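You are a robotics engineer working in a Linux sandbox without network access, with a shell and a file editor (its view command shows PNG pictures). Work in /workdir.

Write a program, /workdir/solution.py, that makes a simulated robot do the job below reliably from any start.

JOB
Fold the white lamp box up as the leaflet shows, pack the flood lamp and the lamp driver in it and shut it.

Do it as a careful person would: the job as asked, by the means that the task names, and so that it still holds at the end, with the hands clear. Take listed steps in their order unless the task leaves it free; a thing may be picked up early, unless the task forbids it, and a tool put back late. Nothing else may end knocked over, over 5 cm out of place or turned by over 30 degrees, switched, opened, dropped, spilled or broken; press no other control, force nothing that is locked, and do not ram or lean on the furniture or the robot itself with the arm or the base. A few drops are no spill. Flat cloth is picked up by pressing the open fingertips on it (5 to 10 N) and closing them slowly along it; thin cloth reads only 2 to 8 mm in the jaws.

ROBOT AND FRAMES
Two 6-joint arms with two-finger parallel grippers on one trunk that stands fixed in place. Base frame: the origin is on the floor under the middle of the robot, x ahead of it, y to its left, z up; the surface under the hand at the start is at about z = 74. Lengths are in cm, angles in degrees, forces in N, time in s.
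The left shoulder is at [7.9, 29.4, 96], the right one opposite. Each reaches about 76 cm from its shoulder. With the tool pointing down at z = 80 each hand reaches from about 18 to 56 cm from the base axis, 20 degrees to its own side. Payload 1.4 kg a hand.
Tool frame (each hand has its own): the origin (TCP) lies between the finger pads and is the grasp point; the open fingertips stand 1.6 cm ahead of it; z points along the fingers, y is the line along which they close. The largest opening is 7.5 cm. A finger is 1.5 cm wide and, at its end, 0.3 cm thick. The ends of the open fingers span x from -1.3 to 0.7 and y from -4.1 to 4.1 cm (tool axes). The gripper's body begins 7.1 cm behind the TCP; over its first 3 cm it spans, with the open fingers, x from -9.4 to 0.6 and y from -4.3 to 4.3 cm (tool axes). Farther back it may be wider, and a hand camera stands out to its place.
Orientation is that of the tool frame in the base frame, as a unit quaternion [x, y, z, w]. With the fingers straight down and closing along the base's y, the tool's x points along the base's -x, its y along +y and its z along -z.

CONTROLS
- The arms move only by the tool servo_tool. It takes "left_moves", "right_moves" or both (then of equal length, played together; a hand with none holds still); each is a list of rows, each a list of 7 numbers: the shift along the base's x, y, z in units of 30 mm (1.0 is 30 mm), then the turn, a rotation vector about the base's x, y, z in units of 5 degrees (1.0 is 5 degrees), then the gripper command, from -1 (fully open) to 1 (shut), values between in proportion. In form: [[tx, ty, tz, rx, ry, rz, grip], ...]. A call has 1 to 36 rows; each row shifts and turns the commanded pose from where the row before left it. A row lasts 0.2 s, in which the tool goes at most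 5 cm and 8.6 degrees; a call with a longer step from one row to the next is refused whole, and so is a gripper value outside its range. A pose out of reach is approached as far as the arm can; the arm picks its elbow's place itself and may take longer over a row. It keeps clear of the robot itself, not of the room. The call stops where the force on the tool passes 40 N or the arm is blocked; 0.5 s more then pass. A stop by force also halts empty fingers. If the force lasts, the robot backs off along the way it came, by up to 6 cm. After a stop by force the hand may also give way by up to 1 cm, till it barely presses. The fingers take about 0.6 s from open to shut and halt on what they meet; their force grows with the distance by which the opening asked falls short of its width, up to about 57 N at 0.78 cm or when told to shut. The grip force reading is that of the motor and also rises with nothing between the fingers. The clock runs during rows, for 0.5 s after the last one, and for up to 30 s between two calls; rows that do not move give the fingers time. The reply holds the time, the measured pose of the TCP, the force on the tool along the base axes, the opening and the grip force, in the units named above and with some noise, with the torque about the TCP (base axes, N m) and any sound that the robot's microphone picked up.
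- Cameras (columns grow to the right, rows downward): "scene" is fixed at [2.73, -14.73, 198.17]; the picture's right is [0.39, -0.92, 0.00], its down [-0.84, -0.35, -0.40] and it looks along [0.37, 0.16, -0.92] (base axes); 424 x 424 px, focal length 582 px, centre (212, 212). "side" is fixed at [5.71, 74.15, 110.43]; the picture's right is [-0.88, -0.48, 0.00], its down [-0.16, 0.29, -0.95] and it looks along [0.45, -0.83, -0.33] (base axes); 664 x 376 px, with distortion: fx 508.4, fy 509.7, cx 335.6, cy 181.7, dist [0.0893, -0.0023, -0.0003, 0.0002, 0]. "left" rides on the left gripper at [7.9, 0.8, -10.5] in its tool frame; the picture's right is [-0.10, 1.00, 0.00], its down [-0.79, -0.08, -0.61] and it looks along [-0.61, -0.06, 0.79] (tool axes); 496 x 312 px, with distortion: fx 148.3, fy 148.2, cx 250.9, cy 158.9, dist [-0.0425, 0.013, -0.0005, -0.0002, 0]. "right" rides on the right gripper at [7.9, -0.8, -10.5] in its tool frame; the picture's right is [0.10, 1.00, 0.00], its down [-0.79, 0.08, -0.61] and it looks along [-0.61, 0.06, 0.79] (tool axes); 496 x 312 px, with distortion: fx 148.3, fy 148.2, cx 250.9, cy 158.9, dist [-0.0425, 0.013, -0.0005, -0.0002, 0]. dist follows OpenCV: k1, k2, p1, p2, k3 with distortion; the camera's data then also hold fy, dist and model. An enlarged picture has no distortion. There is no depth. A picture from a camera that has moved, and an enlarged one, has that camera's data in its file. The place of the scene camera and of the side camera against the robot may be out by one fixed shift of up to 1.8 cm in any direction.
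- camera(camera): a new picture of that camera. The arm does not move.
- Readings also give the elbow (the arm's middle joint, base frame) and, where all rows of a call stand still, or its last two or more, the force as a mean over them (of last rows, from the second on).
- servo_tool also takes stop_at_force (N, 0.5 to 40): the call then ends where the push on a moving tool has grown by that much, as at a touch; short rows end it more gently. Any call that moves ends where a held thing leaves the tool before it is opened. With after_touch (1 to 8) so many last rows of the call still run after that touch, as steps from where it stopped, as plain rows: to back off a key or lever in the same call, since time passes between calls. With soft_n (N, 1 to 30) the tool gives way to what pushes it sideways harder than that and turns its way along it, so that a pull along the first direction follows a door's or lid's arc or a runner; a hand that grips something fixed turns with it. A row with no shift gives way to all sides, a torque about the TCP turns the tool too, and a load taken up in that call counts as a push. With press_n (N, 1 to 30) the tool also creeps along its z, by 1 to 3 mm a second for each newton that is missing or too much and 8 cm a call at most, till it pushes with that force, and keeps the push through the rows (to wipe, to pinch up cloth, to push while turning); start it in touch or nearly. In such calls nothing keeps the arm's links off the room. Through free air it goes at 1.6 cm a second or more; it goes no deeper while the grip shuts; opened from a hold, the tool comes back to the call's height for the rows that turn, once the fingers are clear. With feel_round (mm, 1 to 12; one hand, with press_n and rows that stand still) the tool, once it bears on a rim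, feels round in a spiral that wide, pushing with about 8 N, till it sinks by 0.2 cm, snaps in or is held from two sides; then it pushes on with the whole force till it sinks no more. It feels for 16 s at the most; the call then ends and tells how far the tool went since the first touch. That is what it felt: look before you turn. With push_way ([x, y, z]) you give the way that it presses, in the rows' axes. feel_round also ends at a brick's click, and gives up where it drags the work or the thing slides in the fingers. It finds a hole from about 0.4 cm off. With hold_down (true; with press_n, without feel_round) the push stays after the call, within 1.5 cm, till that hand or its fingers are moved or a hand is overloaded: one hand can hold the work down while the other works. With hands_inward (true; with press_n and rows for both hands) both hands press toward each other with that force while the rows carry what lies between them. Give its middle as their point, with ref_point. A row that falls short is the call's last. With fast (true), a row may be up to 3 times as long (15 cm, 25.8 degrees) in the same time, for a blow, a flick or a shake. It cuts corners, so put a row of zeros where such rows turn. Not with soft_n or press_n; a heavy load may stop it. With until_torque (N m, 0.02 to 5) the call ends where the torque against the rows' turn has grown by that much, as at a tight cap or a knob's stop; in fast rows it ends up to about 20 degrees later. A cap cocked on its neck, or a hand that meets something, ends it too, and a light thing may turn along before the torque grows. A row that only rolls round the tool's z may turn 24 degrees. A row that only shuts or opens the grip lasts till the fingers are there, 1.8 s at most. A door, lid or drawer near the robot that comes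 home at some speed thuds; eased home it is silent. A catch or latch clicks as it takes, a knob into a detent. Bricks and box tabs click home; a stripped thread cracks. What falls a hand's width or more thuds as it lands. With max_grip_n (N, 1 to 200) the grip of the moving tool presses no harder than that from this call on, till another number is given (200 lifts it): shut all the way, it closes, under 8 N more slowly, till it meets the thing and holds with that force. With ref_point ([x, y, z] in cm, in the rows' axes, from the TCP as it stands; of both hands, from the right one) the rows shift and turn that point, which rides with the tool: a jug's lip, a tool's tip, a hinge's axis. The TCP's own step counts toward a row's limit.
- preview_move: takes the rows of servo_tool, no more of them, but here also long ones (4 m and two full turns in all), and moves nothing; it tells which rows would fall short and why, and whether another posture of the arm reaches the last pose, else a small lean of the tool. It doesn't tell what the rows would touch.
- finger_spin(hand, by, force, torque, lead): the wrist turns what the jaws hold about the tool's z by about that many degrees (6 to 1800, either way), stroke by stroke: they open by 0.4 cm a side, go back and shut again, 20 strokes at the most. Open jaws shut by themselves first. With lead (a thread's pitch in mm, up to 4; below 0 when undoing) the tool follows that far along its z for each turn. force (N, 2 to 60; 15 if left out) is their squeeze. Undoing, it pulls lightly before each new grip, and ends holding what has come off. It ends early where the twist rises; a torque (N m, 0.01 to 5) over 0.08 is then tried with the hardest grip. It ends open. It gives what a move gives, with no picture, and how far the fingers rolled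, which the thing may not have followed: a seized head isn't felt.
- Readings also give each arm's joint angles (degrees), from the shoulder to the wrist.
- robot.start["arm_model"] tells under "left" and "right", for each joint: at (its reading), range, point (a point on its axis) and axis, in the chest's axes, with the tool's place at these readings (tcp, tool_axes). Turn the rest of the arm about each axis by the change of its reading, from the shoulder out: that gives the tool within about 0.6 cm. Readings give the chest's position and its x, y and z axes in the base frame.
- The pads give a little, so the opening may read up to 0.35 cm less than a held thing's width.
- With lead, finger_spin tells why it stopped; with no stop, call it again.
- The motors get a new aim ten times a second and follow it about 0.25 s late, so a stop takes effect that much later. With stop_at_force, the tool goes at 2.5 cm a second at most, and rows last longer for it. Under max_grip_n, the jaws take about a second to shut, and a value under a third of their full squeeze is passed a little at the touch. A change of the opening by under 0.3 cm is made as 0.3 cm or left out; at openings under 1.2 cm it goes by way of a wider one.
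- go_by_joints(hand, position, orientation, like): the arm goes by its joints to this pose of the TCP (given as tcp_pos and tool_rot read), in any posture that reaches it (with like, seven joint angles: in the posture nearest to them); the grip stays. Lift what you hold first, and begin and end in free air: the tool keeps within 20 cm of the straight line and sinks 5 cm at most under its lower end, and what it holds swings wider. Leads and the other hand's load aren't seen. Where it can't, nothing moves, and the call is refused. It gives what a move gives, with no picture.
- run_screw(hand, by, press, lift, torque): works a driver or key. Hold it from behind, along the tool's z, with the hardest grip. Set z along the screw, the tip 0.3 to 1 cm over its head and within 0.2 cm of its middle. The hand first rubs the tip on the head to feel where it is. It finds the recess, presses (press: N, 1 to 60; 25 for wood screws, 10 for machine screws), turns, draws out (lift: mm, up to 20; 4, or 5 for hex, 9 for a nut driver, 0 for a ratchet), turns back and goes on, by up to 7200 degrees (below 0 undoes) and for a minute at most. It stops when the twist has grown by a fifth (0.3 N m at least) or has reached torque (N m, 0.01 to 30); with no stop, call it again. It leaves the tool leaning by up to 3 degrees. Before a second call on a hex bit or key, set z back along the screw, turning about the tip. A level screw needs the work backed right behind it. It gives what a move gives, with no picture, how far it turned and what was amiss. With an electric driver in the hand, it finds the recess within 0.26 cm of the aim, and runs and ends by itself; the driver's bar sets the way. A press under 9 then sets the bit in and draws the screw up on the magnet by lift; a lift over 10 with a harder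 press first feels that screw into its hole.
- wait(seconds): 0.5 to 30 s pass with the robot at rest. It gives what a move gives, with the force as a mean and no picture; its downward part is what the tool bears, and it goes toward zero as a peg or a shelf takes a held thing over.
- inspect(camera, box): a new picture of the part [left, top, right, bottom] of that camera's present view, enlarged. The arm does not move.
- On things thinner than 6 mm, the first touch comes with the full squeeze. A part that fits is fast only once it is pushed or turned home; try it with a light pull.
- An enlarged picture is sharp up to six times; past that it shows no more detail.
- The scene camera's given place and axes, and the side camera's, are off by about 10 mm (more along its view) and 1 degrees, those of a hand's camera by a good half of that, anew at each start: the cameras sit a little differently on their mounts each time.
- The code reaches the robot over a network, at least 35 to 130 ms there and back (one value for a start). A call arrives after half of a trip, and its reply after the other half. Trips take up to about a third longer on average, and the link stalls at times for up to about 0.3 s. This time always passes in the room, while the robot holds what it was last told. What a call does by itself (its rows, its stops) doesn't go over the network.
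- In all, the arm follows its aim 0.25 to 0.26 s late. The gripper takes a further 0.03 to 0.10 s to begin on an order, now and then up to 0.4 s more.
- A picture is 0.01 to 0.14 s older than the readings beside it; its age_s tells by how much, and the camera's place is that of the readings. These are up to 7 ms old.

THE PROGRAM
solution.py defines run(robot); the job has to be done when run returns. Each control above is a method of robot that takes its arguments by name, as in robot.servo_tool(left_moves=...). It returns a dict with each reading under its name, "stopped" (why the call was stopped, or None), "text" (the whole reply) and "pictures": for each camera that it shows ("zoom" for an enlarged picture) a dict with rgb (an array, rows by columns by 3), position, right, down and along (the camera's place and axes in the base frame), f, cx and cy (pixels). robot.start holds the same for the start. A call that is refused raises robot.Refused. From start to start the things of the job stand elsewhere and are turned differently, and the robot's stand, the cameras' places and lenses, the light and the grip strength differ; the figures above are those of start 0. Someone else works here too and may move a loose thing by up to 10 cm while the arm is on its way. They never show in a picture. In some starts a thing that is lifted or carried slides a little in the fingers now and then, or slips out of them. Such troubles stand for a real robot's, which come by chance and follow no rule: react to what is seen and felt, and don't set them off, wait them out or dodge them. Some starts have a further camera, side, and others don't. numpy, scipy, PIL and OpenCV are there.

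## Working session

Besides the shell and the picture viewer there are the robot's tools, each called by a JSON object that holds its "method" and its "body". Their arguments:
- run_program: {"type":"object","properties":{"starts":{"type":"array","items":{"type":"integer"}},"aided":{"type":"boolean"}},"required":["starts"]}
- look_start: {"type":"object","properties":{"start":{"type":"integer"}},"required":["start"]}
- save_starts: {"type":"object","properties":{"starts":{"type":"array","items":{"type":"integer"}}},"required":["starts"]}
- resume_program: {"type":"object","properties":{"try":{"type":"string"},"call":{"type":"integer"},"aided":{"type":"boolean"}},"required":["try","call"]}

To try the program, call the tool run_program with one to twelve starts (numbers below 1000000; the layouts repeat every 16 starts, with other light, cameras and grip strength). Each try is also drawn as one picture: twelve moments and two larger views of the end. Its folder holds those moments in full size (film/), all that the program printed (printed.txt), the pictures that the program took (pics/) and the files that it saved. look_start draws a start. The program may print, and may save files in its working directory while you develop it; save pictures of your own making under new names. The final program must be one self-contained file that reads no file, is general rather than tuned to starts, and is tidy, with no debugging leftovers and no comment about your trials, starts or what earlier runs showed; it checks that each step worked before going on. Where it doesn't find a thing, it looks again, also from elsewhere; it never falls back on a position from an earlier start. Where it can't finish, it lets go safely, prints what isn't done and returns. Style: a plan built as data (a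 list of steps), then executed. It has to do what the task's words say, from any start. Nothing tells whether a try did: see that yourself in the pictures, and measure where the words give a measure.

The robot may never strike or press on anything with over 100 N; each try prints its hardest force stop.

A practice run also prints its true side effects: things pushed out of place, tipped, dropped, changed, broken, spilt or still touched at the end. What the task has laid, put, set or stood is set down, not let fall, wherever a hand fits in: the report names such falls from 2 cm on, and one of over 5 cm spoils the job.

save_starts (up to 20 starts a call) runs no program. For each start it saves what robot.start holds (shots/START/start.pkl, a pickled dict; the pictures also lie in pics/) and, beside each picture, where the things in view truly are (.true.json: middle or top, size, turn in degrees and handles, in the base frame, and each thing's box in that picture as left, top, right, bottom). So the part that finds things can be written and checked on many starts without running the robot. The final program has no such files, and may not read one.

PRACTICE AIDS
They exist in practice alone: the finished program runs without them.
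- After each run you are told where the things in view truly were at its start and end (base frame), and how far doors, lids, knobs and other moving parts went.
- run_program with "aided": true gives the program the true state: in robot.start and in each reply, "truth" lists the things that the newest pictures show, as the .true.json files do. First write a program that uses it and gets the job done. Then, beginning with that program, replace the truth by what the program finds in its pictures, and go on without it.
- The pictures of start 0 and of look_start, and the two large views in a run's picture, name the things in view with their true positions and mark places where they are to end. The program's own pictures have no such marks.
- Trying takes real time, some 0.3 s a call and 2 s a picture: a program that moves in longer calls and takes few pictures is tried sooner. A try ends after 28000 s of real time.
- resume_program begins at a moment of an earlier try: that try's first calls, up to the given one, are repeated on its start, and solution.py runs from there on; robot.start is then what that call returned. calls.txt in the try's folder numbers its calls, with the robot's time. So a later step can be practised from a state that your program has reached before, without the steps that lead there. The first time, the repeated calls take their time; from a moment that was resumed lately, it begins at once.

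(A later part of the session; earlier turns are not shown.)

```bash
cd /workdir && wc -l src/*.py && cat src/a_core.py src/b_arms.py
```

```text
   94 src/a_core.py
  200 src/b_arms.py
   85 src/c_model.py
  117 src/d_view.py
   59 src/d_witems.py
  126 src/e_eyes.py
  219 src/e_track.py
  154 src/f_job.py
   89 src/f_kblank.py
  160 src/f_litems.py
  296 src/g_fold.py
  103 src/h_shut.py
   77 src/z_run.py
   22 src/zz_run.py
 1801 total
"""Fold a roll-end mailer box, pack the flood lamp and the lamp driver in it and shut it.

Lengths are in cm and angles in degrees. The box frame has its origin under the middle of the box's
floor, x toward the lid, y toward the left side wall and z up. Hand poses are written for the left
hand and are mirrored for the right one.
"""
import re
from contextlib import suppress
from functools import partial
from itertools import permutations
from typing import Callable, NamedTuple

import cv2
import numpy as np
from scipy.optimize import least_squares
from scipy.spatial.transform import Rotation

TABLE = 74.0
LEFT, RIGHT = 1, -1
NAME = {LEFT: 'left', RIGHT: 'right'}
DOWN = np.diag([-1.0, 1.0, -1.0])
TIP = np.array([0.05, 0.0, 1.6])
WIDEST = 7.5


class Trouble(Exception):
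    """A step cannot be done."""


def vec(*values):
    return np.array(values, float)


def turn(x=0.0, y=0.0, z=0.0):
    """The rotation matrix of a rotation vector in degrees."""
    return Rotation.from_rotvec([x, y, z], degrees=True).as_matrix()


def turn_of(matrix):
    return Rotation.from_matrix(matrix).as_rotvec(degrees=True)


def cos(angle):
    return np.cos(np.radians(angle))


def sin(angle):
    return np.sin(np.radians(angle))


def wrap(angle, period=360.0):
    return (angle + period / 2) % period - period / 2


def corners(xs, ys, zs):
    return np.array([(x, y, z) for x in xs for y in ys for z in zs], float)


class Pose(NamedTuple):
    """Where the fingertips are, how the hand is turned and opened, and the force with which it pushes."""
    tip: np.ndarray
    axes: np.ndarray
    gap: float = 0.0
    push: np.ndarray = np.zeros(3)

    def toward(self, other, share):
        axes = turn(*turn_of(other.axes @ self.axes.T) * share) @ self.axes
        return Pose(self.tip + (other.tip - self.tip) * share, axes, self.gap + (other.gap - self.gap) * share,
                    self.push + (other.push - self.push) * share)


class Frame:
    """A place and a heading on the table."""

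    def __init__(self, x=0.0, y=0.0, yaw=0.0):
        self.x, self.y, self.yaw = float(x), float(y), float(yaw)
        self.origin, self.axes = vec(x, y, TABLE), turn(z=yaw)

    def to_base(self, points):
        return np.asarray(points, float) @ self.axes.T + self.origin

    def from_base(self, points):
        return (np.asarray(points, float) - self.origin) @ self.axes

    def moved(self, x, y, yaw=0.0):
        """The frame that lies at this place and heading within this one."""
        return Frame(*self.to_base([x, y, 0])[:2], self.yaw + yaw)

    def pose(self, side, x, y, z, yaw=0.0, ahead=0.0, out=0.0, gap=0.0, push=(0, 0, 0)):
        """Fingertips at (x, y, z); the hand is turned by yaw and then leans ahead (+x) and out (+y)."""
        axes = self.axes @ turn(-side * out, ahead) @ turn(z=side * yaw) @ DOWN
        return Pose(self.to_base([x, side * y, z]), axes, gap, self.axes @ (vec(1, side, 1) * push))


FLANGE = np.array([4.36, 0.0, 16.64])
CAMERA_END = np.array([8.8, 0.0, -12.7])
UPPER_ARM, FOREARM, WRIST_LINK, FOREARM_BEND = 26.4, 25.22, 7.4, 13.76
JOINT_RANGE = np.array([[-148, 173], [-88, 118], [2, 175], [-88, 88], [2, 178], [-118, 118]])
STIFFNESS = np.array([80.0, 80.0, 80.0, 10.0, 10.0, 10.0])
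FRICTION, LOAD_FRICTION = np.array([0.28, 0.12, 0.2, 0.8, 0.72, 0.72]), 0.18
SAG = np.array([0.0, 0.03, 0.05, 0.0, 0.0, 0.0])
SOFTNESS = np.array([0.2, 0.2, 0.13])


def forward(side, joints):
    """The tool's place and axes for six joint angles, and a point on and the way of each joint's axis."""
    swing = turn(z=-side * joints[0])
    base = vec(6, 30 * side, 96)
    shoulder = base + swing @ vec(2, 0, 0)
    elbow = shoulder + swing @ turn(y=joints[1])[:, 2] * UPPER_ARM
    cuff = elbow + swing @ turn(y=joints[1] + joints[2] - FOREARM_BEND)[:, 2] * FOREARM
    link = swing @ turn(y=sum(joints[1:4]))
    wrist = cuff + link[:, 2] * WRIST_LINK
    axes = link @ turn(x=side * (90 - joints[4])) @ turn(z=-side * joints[5])
    ways = [vec(0, 0, -side), swing[:, 1], swing[:, 1], swing[:, 1], -side * link[:, 0], -side * axes[:, 2]]
    return wrist + axes @ FLANGE, axes, np.array([base, shoulder, elbow, cuff, wrist, wrist]), np.array(ways)


def inverse(side, place, axes):
    """The joint angles for a tool pose, and the margin in degrees by which the arm reaches it."""
    wrist = place - axes @ FLANGE - vec(6, 30 * side, 96)
    bearing = np.degrees(np.arctan2(wrist[1], wrist[0]))
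    pitch, roll, spin = Rotation.from_matrix(turn(z=-bearing) @ axes).as_euler('YXZ', degrees=True)
    pitch %= 360
    far, high = np.hypot(*wrist[:2]) - 2 - WRIST_LINK * sin(pitch), wrist[2] - WRIST_LINK * cos(pitch)
    span = np.hypot(far, high)
    bend = np.degrees(np.arccos(np.clip((span ** 2 - UPPER_ARM ** 2 - FOREARM ** 2) / (2 * UPPER_ARM * FOREARM), -1, 1)))
    shoulder = np.degrees(np.arctan2(far, high) - np.arctan2(FOREARM * sin(bend), UPPER_ARM + FOREARM * cos(bend)))
    elbow = bend + FOREARM_BEND
    joints = vec(-side * bearing, shoulder, elbow, pitch - shoulder - elbow, 90 - side * roll, -side * spin)
    margin = min(np.min(joints - JOINT_RANGE[:, 0]), np.min(JOINT_RANGE[:, 1] - joints), 4 * (UPPER_ARM + FOREARM - span))
    return joints, margin


class Arm:
    """One soft arm. It turns a wanted pose into a command that allows for joint errors, friction and load."""

    def __init__(self, side, reading):
        self.side, self.name = side, NAME[side]
        self.errors, self.trail = np.zeros(6), []
        self.note(reading)
        self.aim = self.pose()
        self.rest()
        self.unsure = False

    def note(self, reading):
        self.place = vec(*reading[self.name + '_tcp_pos'])
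        self.axes = Rotation.from_quat(reading[self.name + '_tool_rot']).as_matrix()
        self.joints = inverse(self.side, self.place, self.axes)[0]
        self.gap, self.force = reading[self.name + '_finger_gap'], vec(*reading[self.name + '_wrist_force'])

    def pose(self):
        place, axes = forward(self.side, self.joints + self.errors)[:2]
        return Pose(place + axes @ TIP, axes, self.gap)

    def rest(self):
        """After a stop the robot's command is about the measured pose."""
        self.aim = self.pose()._replace(gap=self.aim.gap)
        self.command, self.wanted, self.lead, self.unsure = (self.place, self.axes), self.joints, np.zeros(6), True

    def correct(self, errors):
        """Takes over new joint errors, without moving."""
        place, axes = forward(self.side, self.joints_for(self.aim)[0] + errors)[:2]
        self.errors, self.aim = errors, self.aim._replace(tip=place + axes @ TIP, axes=axes)

    def joints_for(self, pose):
        joints, margin = inverse(self.side, pose.tip - pose.axes @ TIP, pose.axes)
        return joints - self.errors, margin

    def allows(self, pose):
        """Whether the arm reaches this pose with its wrist and its camera clear of the trunk and of its own upper arm."""
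        joints, margin = self.joints_for(pose)
        place, axes, points, _ = forward(self.side, joints + self.give(joints, pose.push))
        camera, upper_arm = place + axes @ CAMERA_END, np.linspace(points[0], points[2], 8)
        return margin > 4 and points[4, 0] > 22.5 and (camera[0] > 18.5 or camera[2] > 89.5) \
            and np.linalg.norm(upper_arm - camera, axis=1).min() > 8

    def give(self, joints, push):
        """How far the joints give way when the fingertips push with this force."""
        place, axes, points, ways = forward(self.side, joints)
        return np.degrees(np.cross(ways, place + axes @ TIP - points) @ push / 100 / STIFFNESS)

    def weight(self, joints):
        """How far the joints would give way to the arm's own weight."""
        place, axes, points, ways = forward(self.side, joints)
        masses = ((points[1:3].mean(axis=0), 1.3, 2), (points[2:4].mean(axis=0), 0.9, 3), (points[4], 0.7, 4), (place + axes @ vec(-3, 0, -9), 0.9, 6))
        torques = sum(np.cross(ways, middle - points)[:, 2] * -9.81 * mass * (np.arange(6) < joints_before) for middle, mass, joints_before in masses)
        return np.degrees(torques / 100 / STIFFNESS)

    def rows(self, poses):
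        """The rows of one call. What the command is after each is kept, since the call may end early."""
        self.trail = [(self.aim, self.wanted, self.command, self.lead)]
        return [self.row(pose) for pose in poses]

    def back_to(self, number, far=0.0, angle=0.0):
        """The call has ended with this row, which may have fallen short by some way and angle."""
        self.aim, self.wanted, (place, axes), self.lead = self.trail[number]
        place_before, axes_before = self.trail[number - 1][2]
        shift, rotation = (part * size / (np.linalg.norm(part) + 1e-6)
                           for part, size in ((place_before - place, far), (turn_of(axes_before @ axes.T), angle)))
        self.command, self.unsure = (place + shift, turn(*rotation) @ axes), self.unsure or far + angle > 0

    def row(self, pose):
        joints = self.joints_for(pose)[0]
        give, weight = self.give(joints, pose.push), self.weight(joints)
        wanted, friction = joints + give - SAG * weight, FRICTION + LOAD_FRICTION * np.abs(weight - give)
        self.lead = np.clip(self.lead + 5 * (wanted - self.wanted), -friction, friction)
        place, axes = forward(self.side, wanted + self.lead)[:2]
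        shift, rotation = place - self.command[0], turn_of(axes @ self.command[1].T)
        self.aim, self.wanted, self.command = pose, wanted, (place, axes)
        self.trail.append((pose, wanted, self.command, self.lead))
        return [float(v) for v in (*shift / 3, *rotation / 5, np.clip(1 - 2 * pose.gap / WIDEST, -1, 1))]


class Arms(dict):
    """Both arms, by side."""

    def __init__(self, robot):
        super().__init__({side: Arm(side, robot.start) for side in NAME})
        self.robot, self.reading, self.clicks = robot, robot.start, 0

    def call(self, control, **arguments):
        try:
            self.reading = getattr(self.robot, control)(**arguments)
        except self.robot.Refused as refusal:
            raise Trouble(f'the robot refused a move ({refusal})') from refusal
        for arm in self.values():
            arm.note(self.reading)
        self.clicks += self.reading['text'].count('click')
        return self.reading['text']

    def make_sure(self, arm):
        """In free air, a hand whose command is no longer known exactly is given it anew."""
        astray = np.linalg.norm(arm.pose().tip - arm.aim.tip) > 1.3
        if (arm.unsure or astray) and arm.aim.tip[2] > TABLE + 7.5 and not arm.aim.push.any() and arm.allows(arm.aim):
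            place, axes = forward(arm.side, arm.wanted)[:2]
            with suppress(Trouble):
                self.call('go_by_joints', hand=arm.name, position=place.tolist(), like=np.insert(arm.wanted, 2, 0).tolist(),
                          orientation=Rotation.from_matrix(axes).as_quat().tolist())
                arm.command, arm.lead, arm.unsure = (place, axes), np.zeros(6), False

    def paths(self, ways, step, swing):
        """The ways, in steps that are short enough for one row each. The hands pass their n-th poses together."""
        paths = {side: [self[side].aim] for side in ways}
        for k in range(max(map(len, ways.values()))):
            legs = {side: (paths[side][-1], way[min(k, len(way) - 1)]) for side, way in ways.items()}
            count = int(np.ceil(max(max(np.linalg.norm(b.tip - a.tip + (b.push - a.push) * SOFTNESS) / step,
                                        np.linalg.norm(turn_of(b.axes @ a.axes.T)) / swing, 0.1) for a, b in legs.values()) - 1e-6))
            for side, (a, b) in legs.items():
                paths[side] += [a.toward(b, n / count) for n in range(1, count + 1)]
        return {side: path[1:] for side, path in paths.items()}

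    def halt(self, moving):
        """A stop ends the push of both hands; one that only holds the work takes its push up again."""
        holds = {side: [arm.aim] for side, arm in self.items() if side not in moving and arm.aim.push.any()}
        for arm in self.values():
            arm.rest()
        if holds:
            self.move(holds, step=1.0)

    def move(self, ways, step=3.5, swing=7.0, carrying=False, **options):
        """ways: for each side a list of poses. Returns whether the hands got through them.

        The move goes on after a row that falls a little short, after a jolt to the other hand, and after
        card has slid out from between the fingers.
        """
        for side in ways:
            self.make_sure(self[side])
        stops = 0
        while all(ways.values()):
            paths = self.paths(ways, step, swing)
            rows = {NAME[side] + '_moves': self[side].rows(path[:36]) for side, path in paths.items()}
            every = np.array(sum(rows.values(), []))
            long_rows = np.linalg.norm(every[:, :3], axis=1).max() > 1.65 or np.linalg.norm(every[:, 3:6], axis=1).max() > 1.7
            text = self.call('servo_tool', **rows, **options, **({'fast': True} if long_rows else {}))
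            done = len(every) // len(rows)
            if self.reading['stopped']:
                self.halt(ways)
                stops, stop = stops + 1, re.search(r'stopped in row (\d+) \((left|right) hand\)(.*left the tool)?', text)
                if carrying or stops > 3 or not stop or stop[2] + '_moves' in rows and not stop[3]:
                    return False
                done = int(stop[1]) - 1
            else:
                short = {name: (int(row), float(far), float(angle)) for name, row, far, angle
                         in re.findall(r'(left|right) hand out of reach.*?row (\d+).*?short by ([\d.]+) cm and ([\d.]+)', text)}
                done = max((row for row, _, _ in short.values()), default=done)
                for side in ways:
                    self[side].back_to(done, *short.get(NAME[side], ())[1:])
                if any(far > 4 or angle > 12 for _, far, angle in short.values()):
                    for side in ways:
                        self[side].rest()
                    return False
            ways = {side: path[done:] for side, path in paths.items()}
        return True
```

```bash
cd /workdir && cat src/f_job.py src/z_run.py src/zz_run.py && cat dev/e32.py dev/build.py
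```

```text
class Table:
    """What the pictures have shown of the table: where it is bare, and where its near edge and its ends are."""

    def __init__(self, views, blank):
        self.grid = table_grid(1.0)
        bare = np.zeros(self.grid.shape[:2], bool)
        for view in views:
            bare |= view.read(view.card(), view.project(self.grid)) < -0.9
        bare = cv2.medianBlur(np.uint8(bare), 3)
        self.edge = float(np.percentile(np.argmax(bare[:, 26:106], axis=0), 30))
        self.bare = cv2.morphologyEx(bare | self.covered([blank], 1.0), cv2.MORPH_CLOSE, np.ones((11, 11)))
        self.bare[self.grid[..., 0] < self.edge] = 0
        self.room = cv2.distanceTransform(self.bare, cv2.DIST_L2, 5)
        self.ends = self.grid[0, np.flatnonzero(self.bare[38:56].mean(axis=0) > 0.5)[[0, -1]], 1]
        ahead = self.bare | (self.grid[..., 0] < self.edge + 8) | (np.abs(self.grid[..., 1]) > 40)
        self.room_ahead = cv2.distanceTransform(np.uint8(ahead), cv2.DIST_L2, 5)

    def cells(self, points):
        return (np.asarray(points)[..., 1::-1] - self.grid[0, 0, 1::-1]).astype(np.float32)

    def covered(self, frames, margin):
        """The cells that the flat blank covers, or nearly, in any of these places."""
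        outside = np.ones(self.grid.shape[:2], np.uint8)
        for frame in frames:
            for panel in PANELS.values():
                cv2.fillPoly(outside, [np.int32(self.cells(frame.to_base(np.c_[panel[3], np.zeros(len(panel[3]))])).round())], 0)
        return np.uint8(cv2.distanceTransform(outside, cv2.DIST_L2, 5) <= margin)

    def read(self, image, points):
        return View.read(image, self.cells(np.reshape(points, (-1, 3))) + 0.5).min()

    def clearance(self, frame):
        return self.read(self.room_ahead, frame.to_base(OUTLINE))

    def has_room(self, pose):
        """Whether the fingertips are over bare table, and the hand clear of what stands behind."""
        return self.read(self.room, pose.tip) > 2.5 and self.read(self.room_ahead, pose.tip + pose.axes @ vec(-9.8, 0, -5.9)) > 1

    def clears(self, pose):
        """Whether the whole hand stays between the table's ends, where there may be a wall, and before what stands behind."""
        hand = (np.vstack(hand_parts(pose.gap, True)) - TIP) @ pose.axes.T + pose.tip
        return self.ends[0] + 0.5 < hand[:, 1].min() and hand[:, 1].max() < self.ends[1] - 0.5 and self.read(self.room_ahead, hand) > 0.5

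    def backed_off(self, frame, clearance):
        """The frame, drawn toward the robot till the flat blank is that far from whatever stands behind it."""
        for back in np.arange(0, 20, 0.25):
            drawn = Frame(frame.x - back, frame.y, frame.yaw)
            if self.clearance(drawn) >= clearance:
                return drawn
        return frame

    def route(self, start, goal):
        """Places of the blank on its way to the goal."""
        first, last, spin = start.to_base(MIDDLE), goal.to_base(MIDDLE), wrap(goal.yaw - start.yaw)
        count = int(max(abs(spin) / 5, np.linalg.norm(last - first) / 2)) + 1
        route = [start]
        for k in range(1, count + 1):
            yaw = start.yaw + spin * k / count
            frame = Frame(*(first + (last - first) * k / count - turn(z=yaw) @ MIDDLE)[:2], yaw)
            route.append(self.backed_off(frame, min(2.5, self.clearance(start) + 0.5 * k)))
        return route


BASE = Frame()
STAND_BY = (32, 24, 16, 0, 0, 0)
LOOKOUTS = ((32, 17, 20, 0, -5, 5), (42, 33, 15, 0, -22, 0), (29, 30, 15, 0, 12, 0), (36, 13, 21, 0, -25, 10))


class Hold(NamedTuple):
    """A hand that steadies the box: its way there and back, and where the box stood."""
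    side: int
    way_in: list
    way_out: list
    box: Frame


class Job:
    """The robot, and what it knows of the box and the things."""

    def __init__(self, robot):
        self.robot, self.arms = robot, Arms(robot)
        self.eyes = Eyes(robot, self.arms)
        self.box, self.angles, self.views = None, dict.fromkeys(CREASES, 0.0), []
        self.table, self.goal, self.hold = None, None, None
        self.items, self.packed, self.locked = {}, set(), set()

    def go(self, ways, frame=None, **pace):
        """Moves the hands through poses, given as such or as the arguments of Frame.pose."""
        frame = frame or self.box
        return self.arms.move({side: [pose if isinstance(pose, Pose) else frame.pose(side, *pose) for pose in way]
                               for side, way in ways.items()}, **pace)

    def look_from(self, pose, frame=BASE):
        self.go({side: [(*pose, WIDEST)] for side in NAME}, frame, step=4.5)
        return [self.eyes.look(side) for side in NAME]

    def stand_by(self, side):
        """A pose up and out of the way."""
        return BASE.pose(side, *STAND_BY, self.arms[side].aim.gap)

    def touch_down(self, poses):
        """The fingertips feel for the table at these poses."""
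        self.go({side: [pose, pose._replace(push=vec(0, 0, -12))] for side, pose in poses.items()}, step=0.45)
        self.eyes.felt(poses)

    def see(self, usual=()):
        """Finds the box and the angles of its creases anew. usual: the angles that the last action usually leaves."""
        angles = {**self.angles, **dict(usual)}
        fast = [name for name in CREASES for side in self.locked
                if name in ('front', 'back') or name.startswith(NAME[side]) and 'wing' not in name]
        movable = [name for name in CREASES if name not in fast and 'top' not in name]
        loose = [name for name in movable if name in usual or name in ('front', 'back') and angles[name] > 30]
        states = [vec(self.box.x, self.box.y, self.box.yaw, *(known[name] for name in CREASES)) for known in [angles] + [self.angles] * bool(usual)]
        spread = vec(0.6, 0.6, 2, *(0.3 if name in fast else 2 if 'top' in name else 10 if name in usual else 4 for name in CREASES))
        for lookout in (None, STAND_BY, LOOKOUTS[0]):
            if lookout:
                self.let_go()
            self.views = self.look_from(lookout) if lookout else [self.eyes.look(side) for side in NAME]
            fit = Fit(self.views, self.table, states[0], spread)
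            fit.settle([fit.search(state) for state in states] if lookout else states, movable if lookout else loose)
            if fit.agrees():
                self.box, self.angles = Frame(*fit.state[:3]), dict(zip(CREASES, fit.state[3:]))
                return
        raise Trouble('the box is not to be made out')

    def holds(self, side, way_in):
        """Whether this hand has this hold, and the box has not slid away under it."""
        tip = self.arms[side].aim.tip
        return bool(self.hold) and self.hold[:2] == (side, way_in) \
            and np.linalg.norm(self.box.from_base(tip) - self.hold.box.from_base(tip)) < 1.8

    def steady(self, side, way_in, grip, other, way_out=None, turned=0):
        """One hand takes hold of the box, unless it has that hold already, while the other goes to its own start.

        The poses are given in the box frame, turned by this angle.
        """
        for _ in range(3):
            if self.holds(side, way_in):
                return
            self.let_go()
            frame = self.box.moved(0, 0, turned)
            self.go({side: way_in[:-1], -side: [other]}, frame)
            self.go({side: way_in[-1:]}, frame, step=2)
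            self.go({side: grip}, frame, step=0.45, max_grip_n=20)
            self.hold = Hold(side, way_in, [frame.pose(side, *pose) for pose in way_out or way_in[::-1]], self.box)
            self.see()
        if not self.holds(side, way_in):
            raise Trouble('the box gets away from the hand that is to steady it')

    def let_go(self):
        """The hand that steadies the box leaves it."""
        if self.hold:
            hold, self.hold = self.hold, None
            self.go({hold.side: hold.way_out}, step=3, max_grip_n=200)
class Step(NamedTuple):
    """What is to be done, how, and by what it is known to be done; needs: the steps whose results each try relies on."""
    title: str
    action: Callable
    done: Callable
    tries: int = 3
    needs: tuple = ()


def at_least(angle, *names):
    return lambda job: sum(job.angles[name] for name in names) >= angle


SQUARE = Step('set the box square before the robot', square_box, square)


def parking_step(name):
    return Step(f'set the {name} aside', partial(park, name=name), partial(parked, name=name), 6)


def wall_steps():
    lay = Step('lay the flat box crosswise', place_blank, blank_placed, 10)
    end = Step('lift the end of the lid', flick_tuck, at_least(15, 'back', 'lid', 'tuck'), 6)
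    back = Step('raise the back wall', lift_back, at_least(30, 'back'), 3, (end,))
    front = Step('raise the front wall', flick_front, at_least(24, 'front'), 6)
    both = Step('fold the front and back walls up', fold_front_and_back, lambda job: min(job.angles['front'], job.angles['back']) > 62, 2)
    return [lay, end, back, front, both, SQUARE]


def ear_step(side, wall):
    name = f'{NAME[side]} {wall} ear'
    return Step(f'fold the {name} in', partial(fold_ear, side=side, wall=wall), at_least(76, name), 3, (SQUARE,))


def side_steps(side):
    name = f'{NAME[side]} side wall'
    outer, top, inner = (f'{NAME[side]} {part}' for part in ('outer', 'top', 'inner'))
    front = Step('set the front wall upright', partial(right_front, side=side), at_least(85, 'front'), 3, (SQUARE,))
    back = Step('set the back wall upright', partial(right_back, side=side), at_least(85, 'back'), 3, (SQUARE,))
    end = Step(f'lift the end of the {name}', partial(flick_side, side=side), at_least(20, outer, top, inner), 6, (SQUARE,))
    lift = Step(f'raise the {name}', partial(lift_side, side=side), at_least(30, outer), 3, (end, SQUARE))
    crease = Step(f'crease the top of the {name}', partial(crease_top, side=side), at_least(62, top, inner), 2, (SQUARE,))
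    roll = Step(f'roll the {name} over the ears', partial(roll_side, side=side), at_least(250, outer, top, inner), 3, (SQUARE,))
    lock = Step(f'lock the {name}', partial(press_home, side=side), lambda job: side in job.locked, 2, (roll,))
    return [front, back, end, lift, crease, roll, lock]


def packing_step(name):
    return Step(f'pack the {name}', partial(pack, name=name), lambda job: name in job.packed, 6, (parking_step(name),))


def lid_steps():
    left, right = (Step(f'fold the {NAME[side]} wing in', partial(fold_wing, side=side), at_least(76, f'{NAME[side]} wing'), 4, (SQUARE,))
                   for side in (LEFT, RIGHT))
    tuck = Step('fold the tuck flap', fold_tuck, at_least(50, 'tuck'), 3, (SQUARE,))
    return [left, tuck, right, Step('shut the lid', shut_lid, at_least(85, 'lid'), 3, (left, tuck, right, SQUARE))]


def make_plan():
    return [Step('find the flat box', survey, lambda job: job.table is not None, 2),
            parking_step(DRIVER), parking_step(LAMP),
            *wall_steps(),
            *(ear_step(side, wall) for side in (LEFT, RIGHT) for wall in ('back', 'front')),
            *side_steps(RIGHT), *side_steps(LEFT),
            packing_step(LAMP), packing_step(DRIVER),
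            *lid_steps()]


def carry_out(job, step):
    for _ in range(step.tries):
        if step.done(job):
            return
        for earlier in step.needs:
            carry_out(job, earlier)
        step.action(job)
    if not step.done(job):
        raise Trouble(f'could not {step.title}')
def leave(job):
    """Sets down what is carried, lets go and draws both hands clear."""
    with suppress(Trouble):
        job.let_go()
    for side, arm in job.arms.items():
        with suppress(Trouble):
            if arm.gap > arm.aim.gap + 2:
                job.go({side: [arm.aim._replace(tip=vec(*arm.aim.tip[:2], TABLE + 0.8))]}, step=0.5, stop_at_force=10)
            drop_hold(job, side)
            job.go({side: [job.stand_by(side)]})


def run(robot):
    job, plan = Job(robot), make_plan()
    for number, step in enumerate(plan):
        try:
            carry_out(job, step)
        except Trouble as trouble:
            leave(job)
            print(f'Stopped: {trouble}. Not done:', '; '.join(later.title for later in plan[number:]))
            return
    print('The box is folded up, packed and shut.')
import traceback
_see, _agrees = Job.see, Fit.agrees
def agrees(fit):
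    ok = _agrees(fit); QUAL.append(f'{fit.quality[0]:.3f}/{fit.quality[1]:.2f}' + ('' if ok else '!'))
    for p in fit.pictures: keep(p.view, NAME[p.view.side] + str(len(QUAL)), JOB)
    return ok
Fit.agrees = agrees
def logged_see(job, *a, **k):
    r = job.robot; QUAL.clear(); true = r.box()
    if true and not hasattr(job, 'gauge'): job.gauge = Frame(*job.box.to_base(true.from_base(BASE.origin))[:2], job.box.yaw - true.yaw)
    try: _see(job, *a, **k)
    finally:
        true = r.box()
        if true:
            t = job.gauge.moved(true.x, true.y, true.yaw); A = r.angles(); d = {n: job.angles[n] - A[n] for n in A}
            for s in NAME.values():
                if s + ' top' in d and s + ' inner' in d: d[s + ' inner'] += d.pop(s + ' top')
            r.say('SAW', fr(job.box), f'err {job.box.x - t.x:.1f} {job.box.y - t.y:.1f} {wrap(job.box.yaw - t.yaw):.1f}', *[f'{short(n)}{v:+.0f}' for n, v in d.items() if abs(v) > 4.5], *QUAL); r.say('SEE', r.state())
        else: r.say('SAW', fr(job.box), *[f'{short(n)}:{v:.0f}' for n, v in job.angles.items() if abs(v) > 4.5], *QUAL)
Job.see = logged_see; QUAL = []
def drive(robot, job, first=0, last=99):
    global JOB; JOB = job
    plan = make_plan(); titles = [s.title for s in plan]
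    def logged(step, k):
        def action(job):
            robot.say('DO', k, step.title); robot.step = k; sabotage(job, k, step); step.action(job)
        return step._replace(action=action, needs=tuple(logged(n, k) for n in step.needs))
    for k, step in list(enumerate(plan))[first:last]:
        try:
            carry_out(job, logged(step, k))
        except Trouble as t:
            robot.say('FAILED', k, step.title, t, robot.state()); checkpoint(job, 'failed'); return
        except Exception:
            robot.say('CRASH', traceback.format_exc()); return
        if k == 0: robot.say('blank', fr(job.box), 'true', fr(robot.box()), 'edge', job.table.edge, 'goal', fr(job.goal), len(job.eyes.sightings), {short(n): (fr(i.frame), robot.T.get(n, {}).get('centre')) for n, i in job.items.items()})
        if k in (3, 8, 12, 19, 26, 28, 31): checkpoint(job, f'after {k}')
    robot.say('ALL DONE', robot.state())
def sabotage(job, k, step): pass
def run(robot):
    robot = Spy(robot); job = Job(robot); watch(job); drive(robot, job)
"""python dev/build.py [experiment] : solution.py = src parts (+ dev tools + experiment)"""
import sys, glob
parts = sorted(glob.glob('/workdir/src/*.py'))
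if len(sys.argv) > 1: parts = [p for p in parts if 'zz_' not in p] + ['/workdir/dev/tools.py', f'/workdir/dev/{sys.argv[1]}.py']
open('/workdir/solution.py', 'w').write('\n\n\n'.join(open(p).read().strip('\n') for p in parts) + '\n')
compile(open('/workdir/solution.py').read(), 'solution.py', 'exec')
```

```bash
cd /workdir && cat src/f_kblank.py src/f_litems.py
```

```text
NOOKS = [(vec(x, side * y, 0), vec(cos(opening), side * sin(opening), 0)) for side in NAME
         for x, y, opening in ((5.65, 13.45, 45), (-5.65, 13.45, 135), (11.65, 10, 84), (21.65, 7.8, 50))] + [(vec(-10.7, 0, 0), vec(-1, 0, 0))]
STROKE_POSTURES = [(yaw, ahead, -3) for ahead in (0, -15, 15, -30) for yaw in (0, -30, 30)]


def over_blank(blank):
    x, y, _ = blank.to_base(MIDDLE)
    return Frame(np.clip(x, 30, 40), np.clip(y, -9, 9))


def survey(job):
    """Finds the flat blank, calibrates both arms on it from several postures, and maps the table."""
    views, blank = [], None
    for number, pose in enumerate(LOOKOUTS):
        if number < 2 or not blank:
            views += job.look_from(pose)
            blank = blank or job.eyes.find_blank(views[-2:])
    if not blank:
        return
    close = [view for pose in ((2, 16, 14, 0, -32, 5), (0, 13, 13, 20, -12, 35), (-1, 13, 13, -50, 0, 22))
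             for view in job.look_from(pose, over_blank(blank))]
    job.box = job.eyes.find_blank(close, blank) or blank
    for view in views:
        job.eyes.place(view)
    job.table = Table(views + close, job.box)
    note_items(job, views + close)
    side = LEFT if wrap(job.box.yaw) > 0 else RIGHT
    job.goal = job.table.backed_off(Frame(max(34, job.table.edge + 12), -4 * side, 88 * side), 2.5)


def plan_stroke(job, route):
    """Two opposite nooks in the flat blank's outline by which the hands can take it farthest along the route."""
    def reach(side, frames, half, posture):
        poses = (frame.pose(side, 0, half + 0.5, 0, *posture) for frame in frames)
        return next((k for k, (frame, pose) in enumerate(zip(frames, poses))
                     if abs(wrap(frame.yaw)) > 68 or not (job.table.has_room(pose) and job.arms[side].allows(pose))), len(frames))
    plans = []
    for (left, left_opening), (right, right_opening) in permutations(NOOKS, 2):
        half = np.linalg.norm(left - right) / 2
        line = (left - right) / (2 * half)
        if half < 11 or min(line @ left_opening, -line @ right_opening) < cos(40):
            continue
        yaw = np.degrees(np.arctan2(-line[0], line[1]))
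        frames = [frame.moved(*(left + right)[:2] / 2, yaw) for frame in route]
        postures = {side: max(STROKE_POSTURES, key=lambda posture: reach(side, frames, half, posture)) for side in NAME}
        openings = {LEFT: route[0].axes @ left_opening, RIGHT: route[0].axes @ right_opening}
        plans.append((frames[:min(reach(side, frames, half, postures[side]) for side in NAME)], half, postures, openings))
    return max(plans, key=lambda plan: (len(plan[0]), -max((abs(wrap(frame.yaw)) for frame in plan[0]), default=0)))


def stroke(job, frames, half, postures, openings):
    """Two fingertips slide on the table with the blank between them."""
    def pose(side, frame, squeeze, press, away=0.0, z=0.0):
        seated = frame.pose(side, 0, half, z, *postures[side], 0, (0, -squeeze, -press))
        return seated._replace(tip=seated.tip + away * openings[side])
    job.go({side: [pose(side, frames[0], 0, 0, 2, z) for z in (7, 1)] for side in NAME})
    job.touch_down({side: pose(side, frames[0], 0, 0, 2) for side in NAME})
    job.go({side: [pose(side, frames[0], *stage) for stage in ((0, 0, 2, 0.7), (0, 0, 2), (0, 6, 2), (5, 6, 0))] for side in NAME}, step=0.45)
    ways = {}
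    for side in NAME:
        way = [pose(side, frame, 4, 6) for frame in frames]
        pulls = np.gradient([pose.tip for pose in way], axis=0)
        pulls *= 3 / np.maximum(np.linalg.norm(pulls, axis=1, keepdims=True), 0.3)
        ways[side] = [pose._replace(push=pose.push + pull) for pose, pull in zip(way, pulls)] + [way[-1]]
    job.go(ways, step=1.0)
    now = {side: arm.pose()._replace(gap=0.0) for side, arm in job.arms.items()}
    line = (now[LEFT].tip - now[RIGHT].tip) / (2 * half)
    job.go({side: [pose._replace(tip=pose.tip + side * away * line + vec(0, 0, up)) for away, up in ((0.5, 0), (1.5, 0.8), (2, 8))]
            for side, pose in now.items()}, step=1.5)


def place_blank(job):
    """Takes the flat blank toward its place, crosswise before the robot."""
    route = job.table.route(job.box, job.goal)
    frames, *grip = plan_stroke(job, route)
    if len(frames) < 2:
        raise Trouble('the hands cannot reach the flat blank')
    stroke(job, frames, *grip)
    guess = route[len(frames) - 1]
    for pose, frame in [((1, 13, 12, 0, -8, 15), over_blank(guess))] + [(pose, BASE) for pose in LOOKOUTS]:
        blank = job.eyes.find_blank(job.look_from(pose, frame), guess)
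        if blank:
            job.box = blank
            return
    raise Trouble('the flat blank is not to be seen')


def blank_placed(job):
    return abs(wrap(job.goal.yaw - job.box.yaw)) < 8 and abs(job.goal.x - job.box.x) < 2.5 and abs(job.goal.y - job.box.y) < 3.5
PACKING_LEAN = -35
PICKING_LEANS = [(ahead, out) for out in (0, -12, 12, -22, 22) for ahead in (-25, -10, 5, -40, 22)]
PACKED_AT = {LAMP: (0.2, 2.3), DRIVER: (0.2, -3.6)}


def note_items(job, views):
    """Keeps the clearest sighting of the lamp and of the driver."""
    for view in views:
        for name, item in find_items(view).items():
            if name not in job.items or item.misfit < job.items[name].misfit:
                job.items[name] = item


def locate(job, name):
    """The item as last seen, or else as seen from one lookout after another."""
    for pose in LOOKOUTS:
        if name not in job.items:
            job.go({side: [job.stand_by(side)] for side in NAME})
            note_items(job, job.look_from(pose))
    if name not in job.items:
        raise Trouble(f'the {name} is not to be seen')
    return job.items[name]


def opening_for(item):
    return min(item.size[1] + 2.5, WIDEST)


def ways_round(item, heading):
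    """Frames on the item in which the jaws close across a width that fits, those nearest to this heading first."""
    frames = [item.frame.moved(0, 0, yaw) for yaw in (0, 90, 180, 270) if item.size[1 - yaw // 90 % 2] < 6]
    return sorted(frames, key=lambda frame: abs(wrap(frame.yaw - heading)))


def can_take(job, side, item, frame, lean, slack=0.0):
    """Whether the hand can come down on the item in this way, even if that lies a little elsewhere."""
    frames = (Frame(frame.x + slack * ahead, frame.y, frame.yaw + slack * yaw) for ahead, yaw in ((-1, -5), (-1, 5), (1, 0)))
    poses = (frame.pose(side, 0, 0, z, 0, *lean, opening_for(item)) for frame in frames for z in (0, 9))
    return all(job.arms[side].allows(pose) and job.table.clears(pose) for pose in poses)


def grasp(job, item, leans, slacks=(1, 0.3, 0)):
    """The handiest way to take the item: the hand, a frame on the item and the hand's lean."""
    side = LEFT if item.frame.y > 0 else RIGHT
    return next(((side, frame, lean) for slack in slacks for lean in leans for frame in ways_round(item, -25 * side)
                 if can_take(job, side, item, frame, lean, slack)), None)


def look_closely(job, side, name):
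    view = job.eyes.look(side)
    middle = view.project(job.items.pop(name).frame.to_base([0, 0, 1]))
    left, top = np.clip(middle - [80, 50], 0, [336, 212]).astype(int).tolist()
    item = find_items(job.eyes.look(side, [left, top, left + 160, top + 100])).get(name) or find_items(view).get(name)
    if item:
        job.items[name] = item
    return item


def pick(job, name, leans):
    """Takes the item off the table. Returns the hand and its lean ahead, or None if it has not got it."""
    planned = grasp(job, locate(job, name), leans)
    if not planned:
        del job.items[name]
        return None
    side, hover, lean = planned
    posture = (0, *lean)
    job.go({side: [job.stand_by(side), (0, 0, 9, *posture, WIDEST)], -side: [job.stand_by(-side)]}, hover, step=4.5)
    item = look_closely(job, side, name)
    frame = item and ways_round(item, hover.yaw)[0]
    if not item or np.linalg.norm(frame.origin - hover.origin) > 3 or not can_take(job, side, item, frame, lean):
        return None
    opening = opening_for(item)
    low = 0.9 + abs(sin(lean[1]))
    job.go({side: [(0, 0, z, *posture, opening) for z in (7, 4)]}, frame)
    job.go({side: [(0, 0, low, *posture, opening)]}, frame, step=1.0)
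    job.go({side: [(0, 0, low, *posture)] * 7 + [(0, 0, 2.7, *posture)]}, frame, step=1.0, carrying=True, max_grip_n=40)
    if holds(job, side, name):
        return side, lean[0]
    drop_hold(job, side)
    return None


def holds(job, side, name):
    return any(-0.7 < job.arms[side].gap - width < 0.4 for width in SIZE[name][:2])


def drop_hold(job, side):
    """The hand opens and rises from where it is."""
    here = job.arms[side].aim._replace(gap=WIDEST, push=np.zeros(3))
    job.go({side: [here] * 4 + [here._replace(tip=vec(*here.tip[:2], max(here.tip[2], TABLE + 10)))]}, max_grip_n=200)


def set_down(job, side, name, way, frame, z, lean):
    """Carries the item along the way and sets it down at the frame. Returns whether the hand kept hold of it till then."""
    for poses, step in ((way, 2.5), ([(0, 0, z + 2, 0, lean)], 1.5), ([(0, 0, z, 0, lean)] * 2, 0.5)):
        job.go({side: poses}, frame, step=step, carrying=True)
        if not holds(job, side, name):
            drop_hold(job, side)
            return False
    opening = job.arms[side].gap + 1
    job.go({side: [(0, 0, z, 0, lean, 0, opening)] * 4 + [(-0.3, 0, z + 3, 0, lean, 0, opening)]}, frame, step=1.0, max_grip_n=200)
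    job.go({side: [(-2, 0, 10, 0, lean, 0, opening)]}, frame)
    return True


def busy_cells(job):
    """Where on the table the blank and the hands will pass."""
    grid = job.table.grid
    busy = np.uint8(np.hypot(grid[..., 0] - 38, grid[..., 1]) < 30)
    return busy if job.locked else busy | job.table.covered(job.table.route(job.box, job.goal), 6.5)


def handy(job, name):
    return name in job.items and bool(grasp(job, job.items[name], [(PACKING_LEAN, 0)], [1]))


def parked(job, name):
    """Whether the item is handy and, while the box is still to be folded, out of the way."""
    return handy(job, name) and bool(job.locked or not job.table.read(np.float32(busy_cells(job)), job.items[name].frame.origin))


def park(job, name):
    """Sets the item aside, where it is out of the way and handy."""
    job.let_go()
    locate(job, name)
    held = not parked(job, name) and pick(job, name, PICKING_LEANS)
    if not held:
        return
    side, lean = held
    grid, item = job.table.grid, job.items.pop(name)
    free = (busy_cells(job) == 0) & (job.table.room > 6) & (grid[..., 0] > 35) & (grid[..., 0] < 54)
    for other in job.items.values():
        free &= np.linalg.norm(grid - other.frame.origin, axis=2) > 11
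    spot = Frame(*min(grid[free], key=lambda point: np.linalg.norm(point[:2] - [41, 33 * side]), default=(41, 33 * side))[:2])
    if set_down(job, side, name, [(0, 0, 2.7, 0, lean)], spot, 0.8, lean):
        job.items[name] = item._replace(frame=spot)


def contents(job):
    """How many square cm of the box's mouth show something dark to the two hands, from their stand-by poses."""
    job.let_go()
    job.go({side: [job.stand_by(side)] for side in NAME})
    job.see()
    mouth = job.box.to_base(corners(np.arange(-4.6, 4.7, 0.2), np.arange(-7.6, 7.7, 0.2), [HEIGHT]))
    shades = [view.read(view.light / np.percentile(view.light, 97) + 1 - view.clear, view.project(mouth)) for view in job.views]
    return 0.04 * np.count_nonzero(np.less(shades, 0.3))


def pack(job, name):
    before = contents(job)
    held = pick(job, name, [(PACKING_LEAN, 0)])
    if not held:
        return
    side, lean = held
    del job.items[name]
    spot, lifted = job.box.moved(*PACKED_AT[name]), job.arms[side].aim
    way = [lifted._replace(tip=lifted.tip + vec(0, 0, 3)), (-1, 16, 8.7, 0, lean), (-0.5, 0, 8.7, 0, lean)]
    placed = set_down(job, side, name, way, spot, 1.1, lean)
    if contents(job) > before + 1.5 or placed:
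        job.packed.add(name)
```

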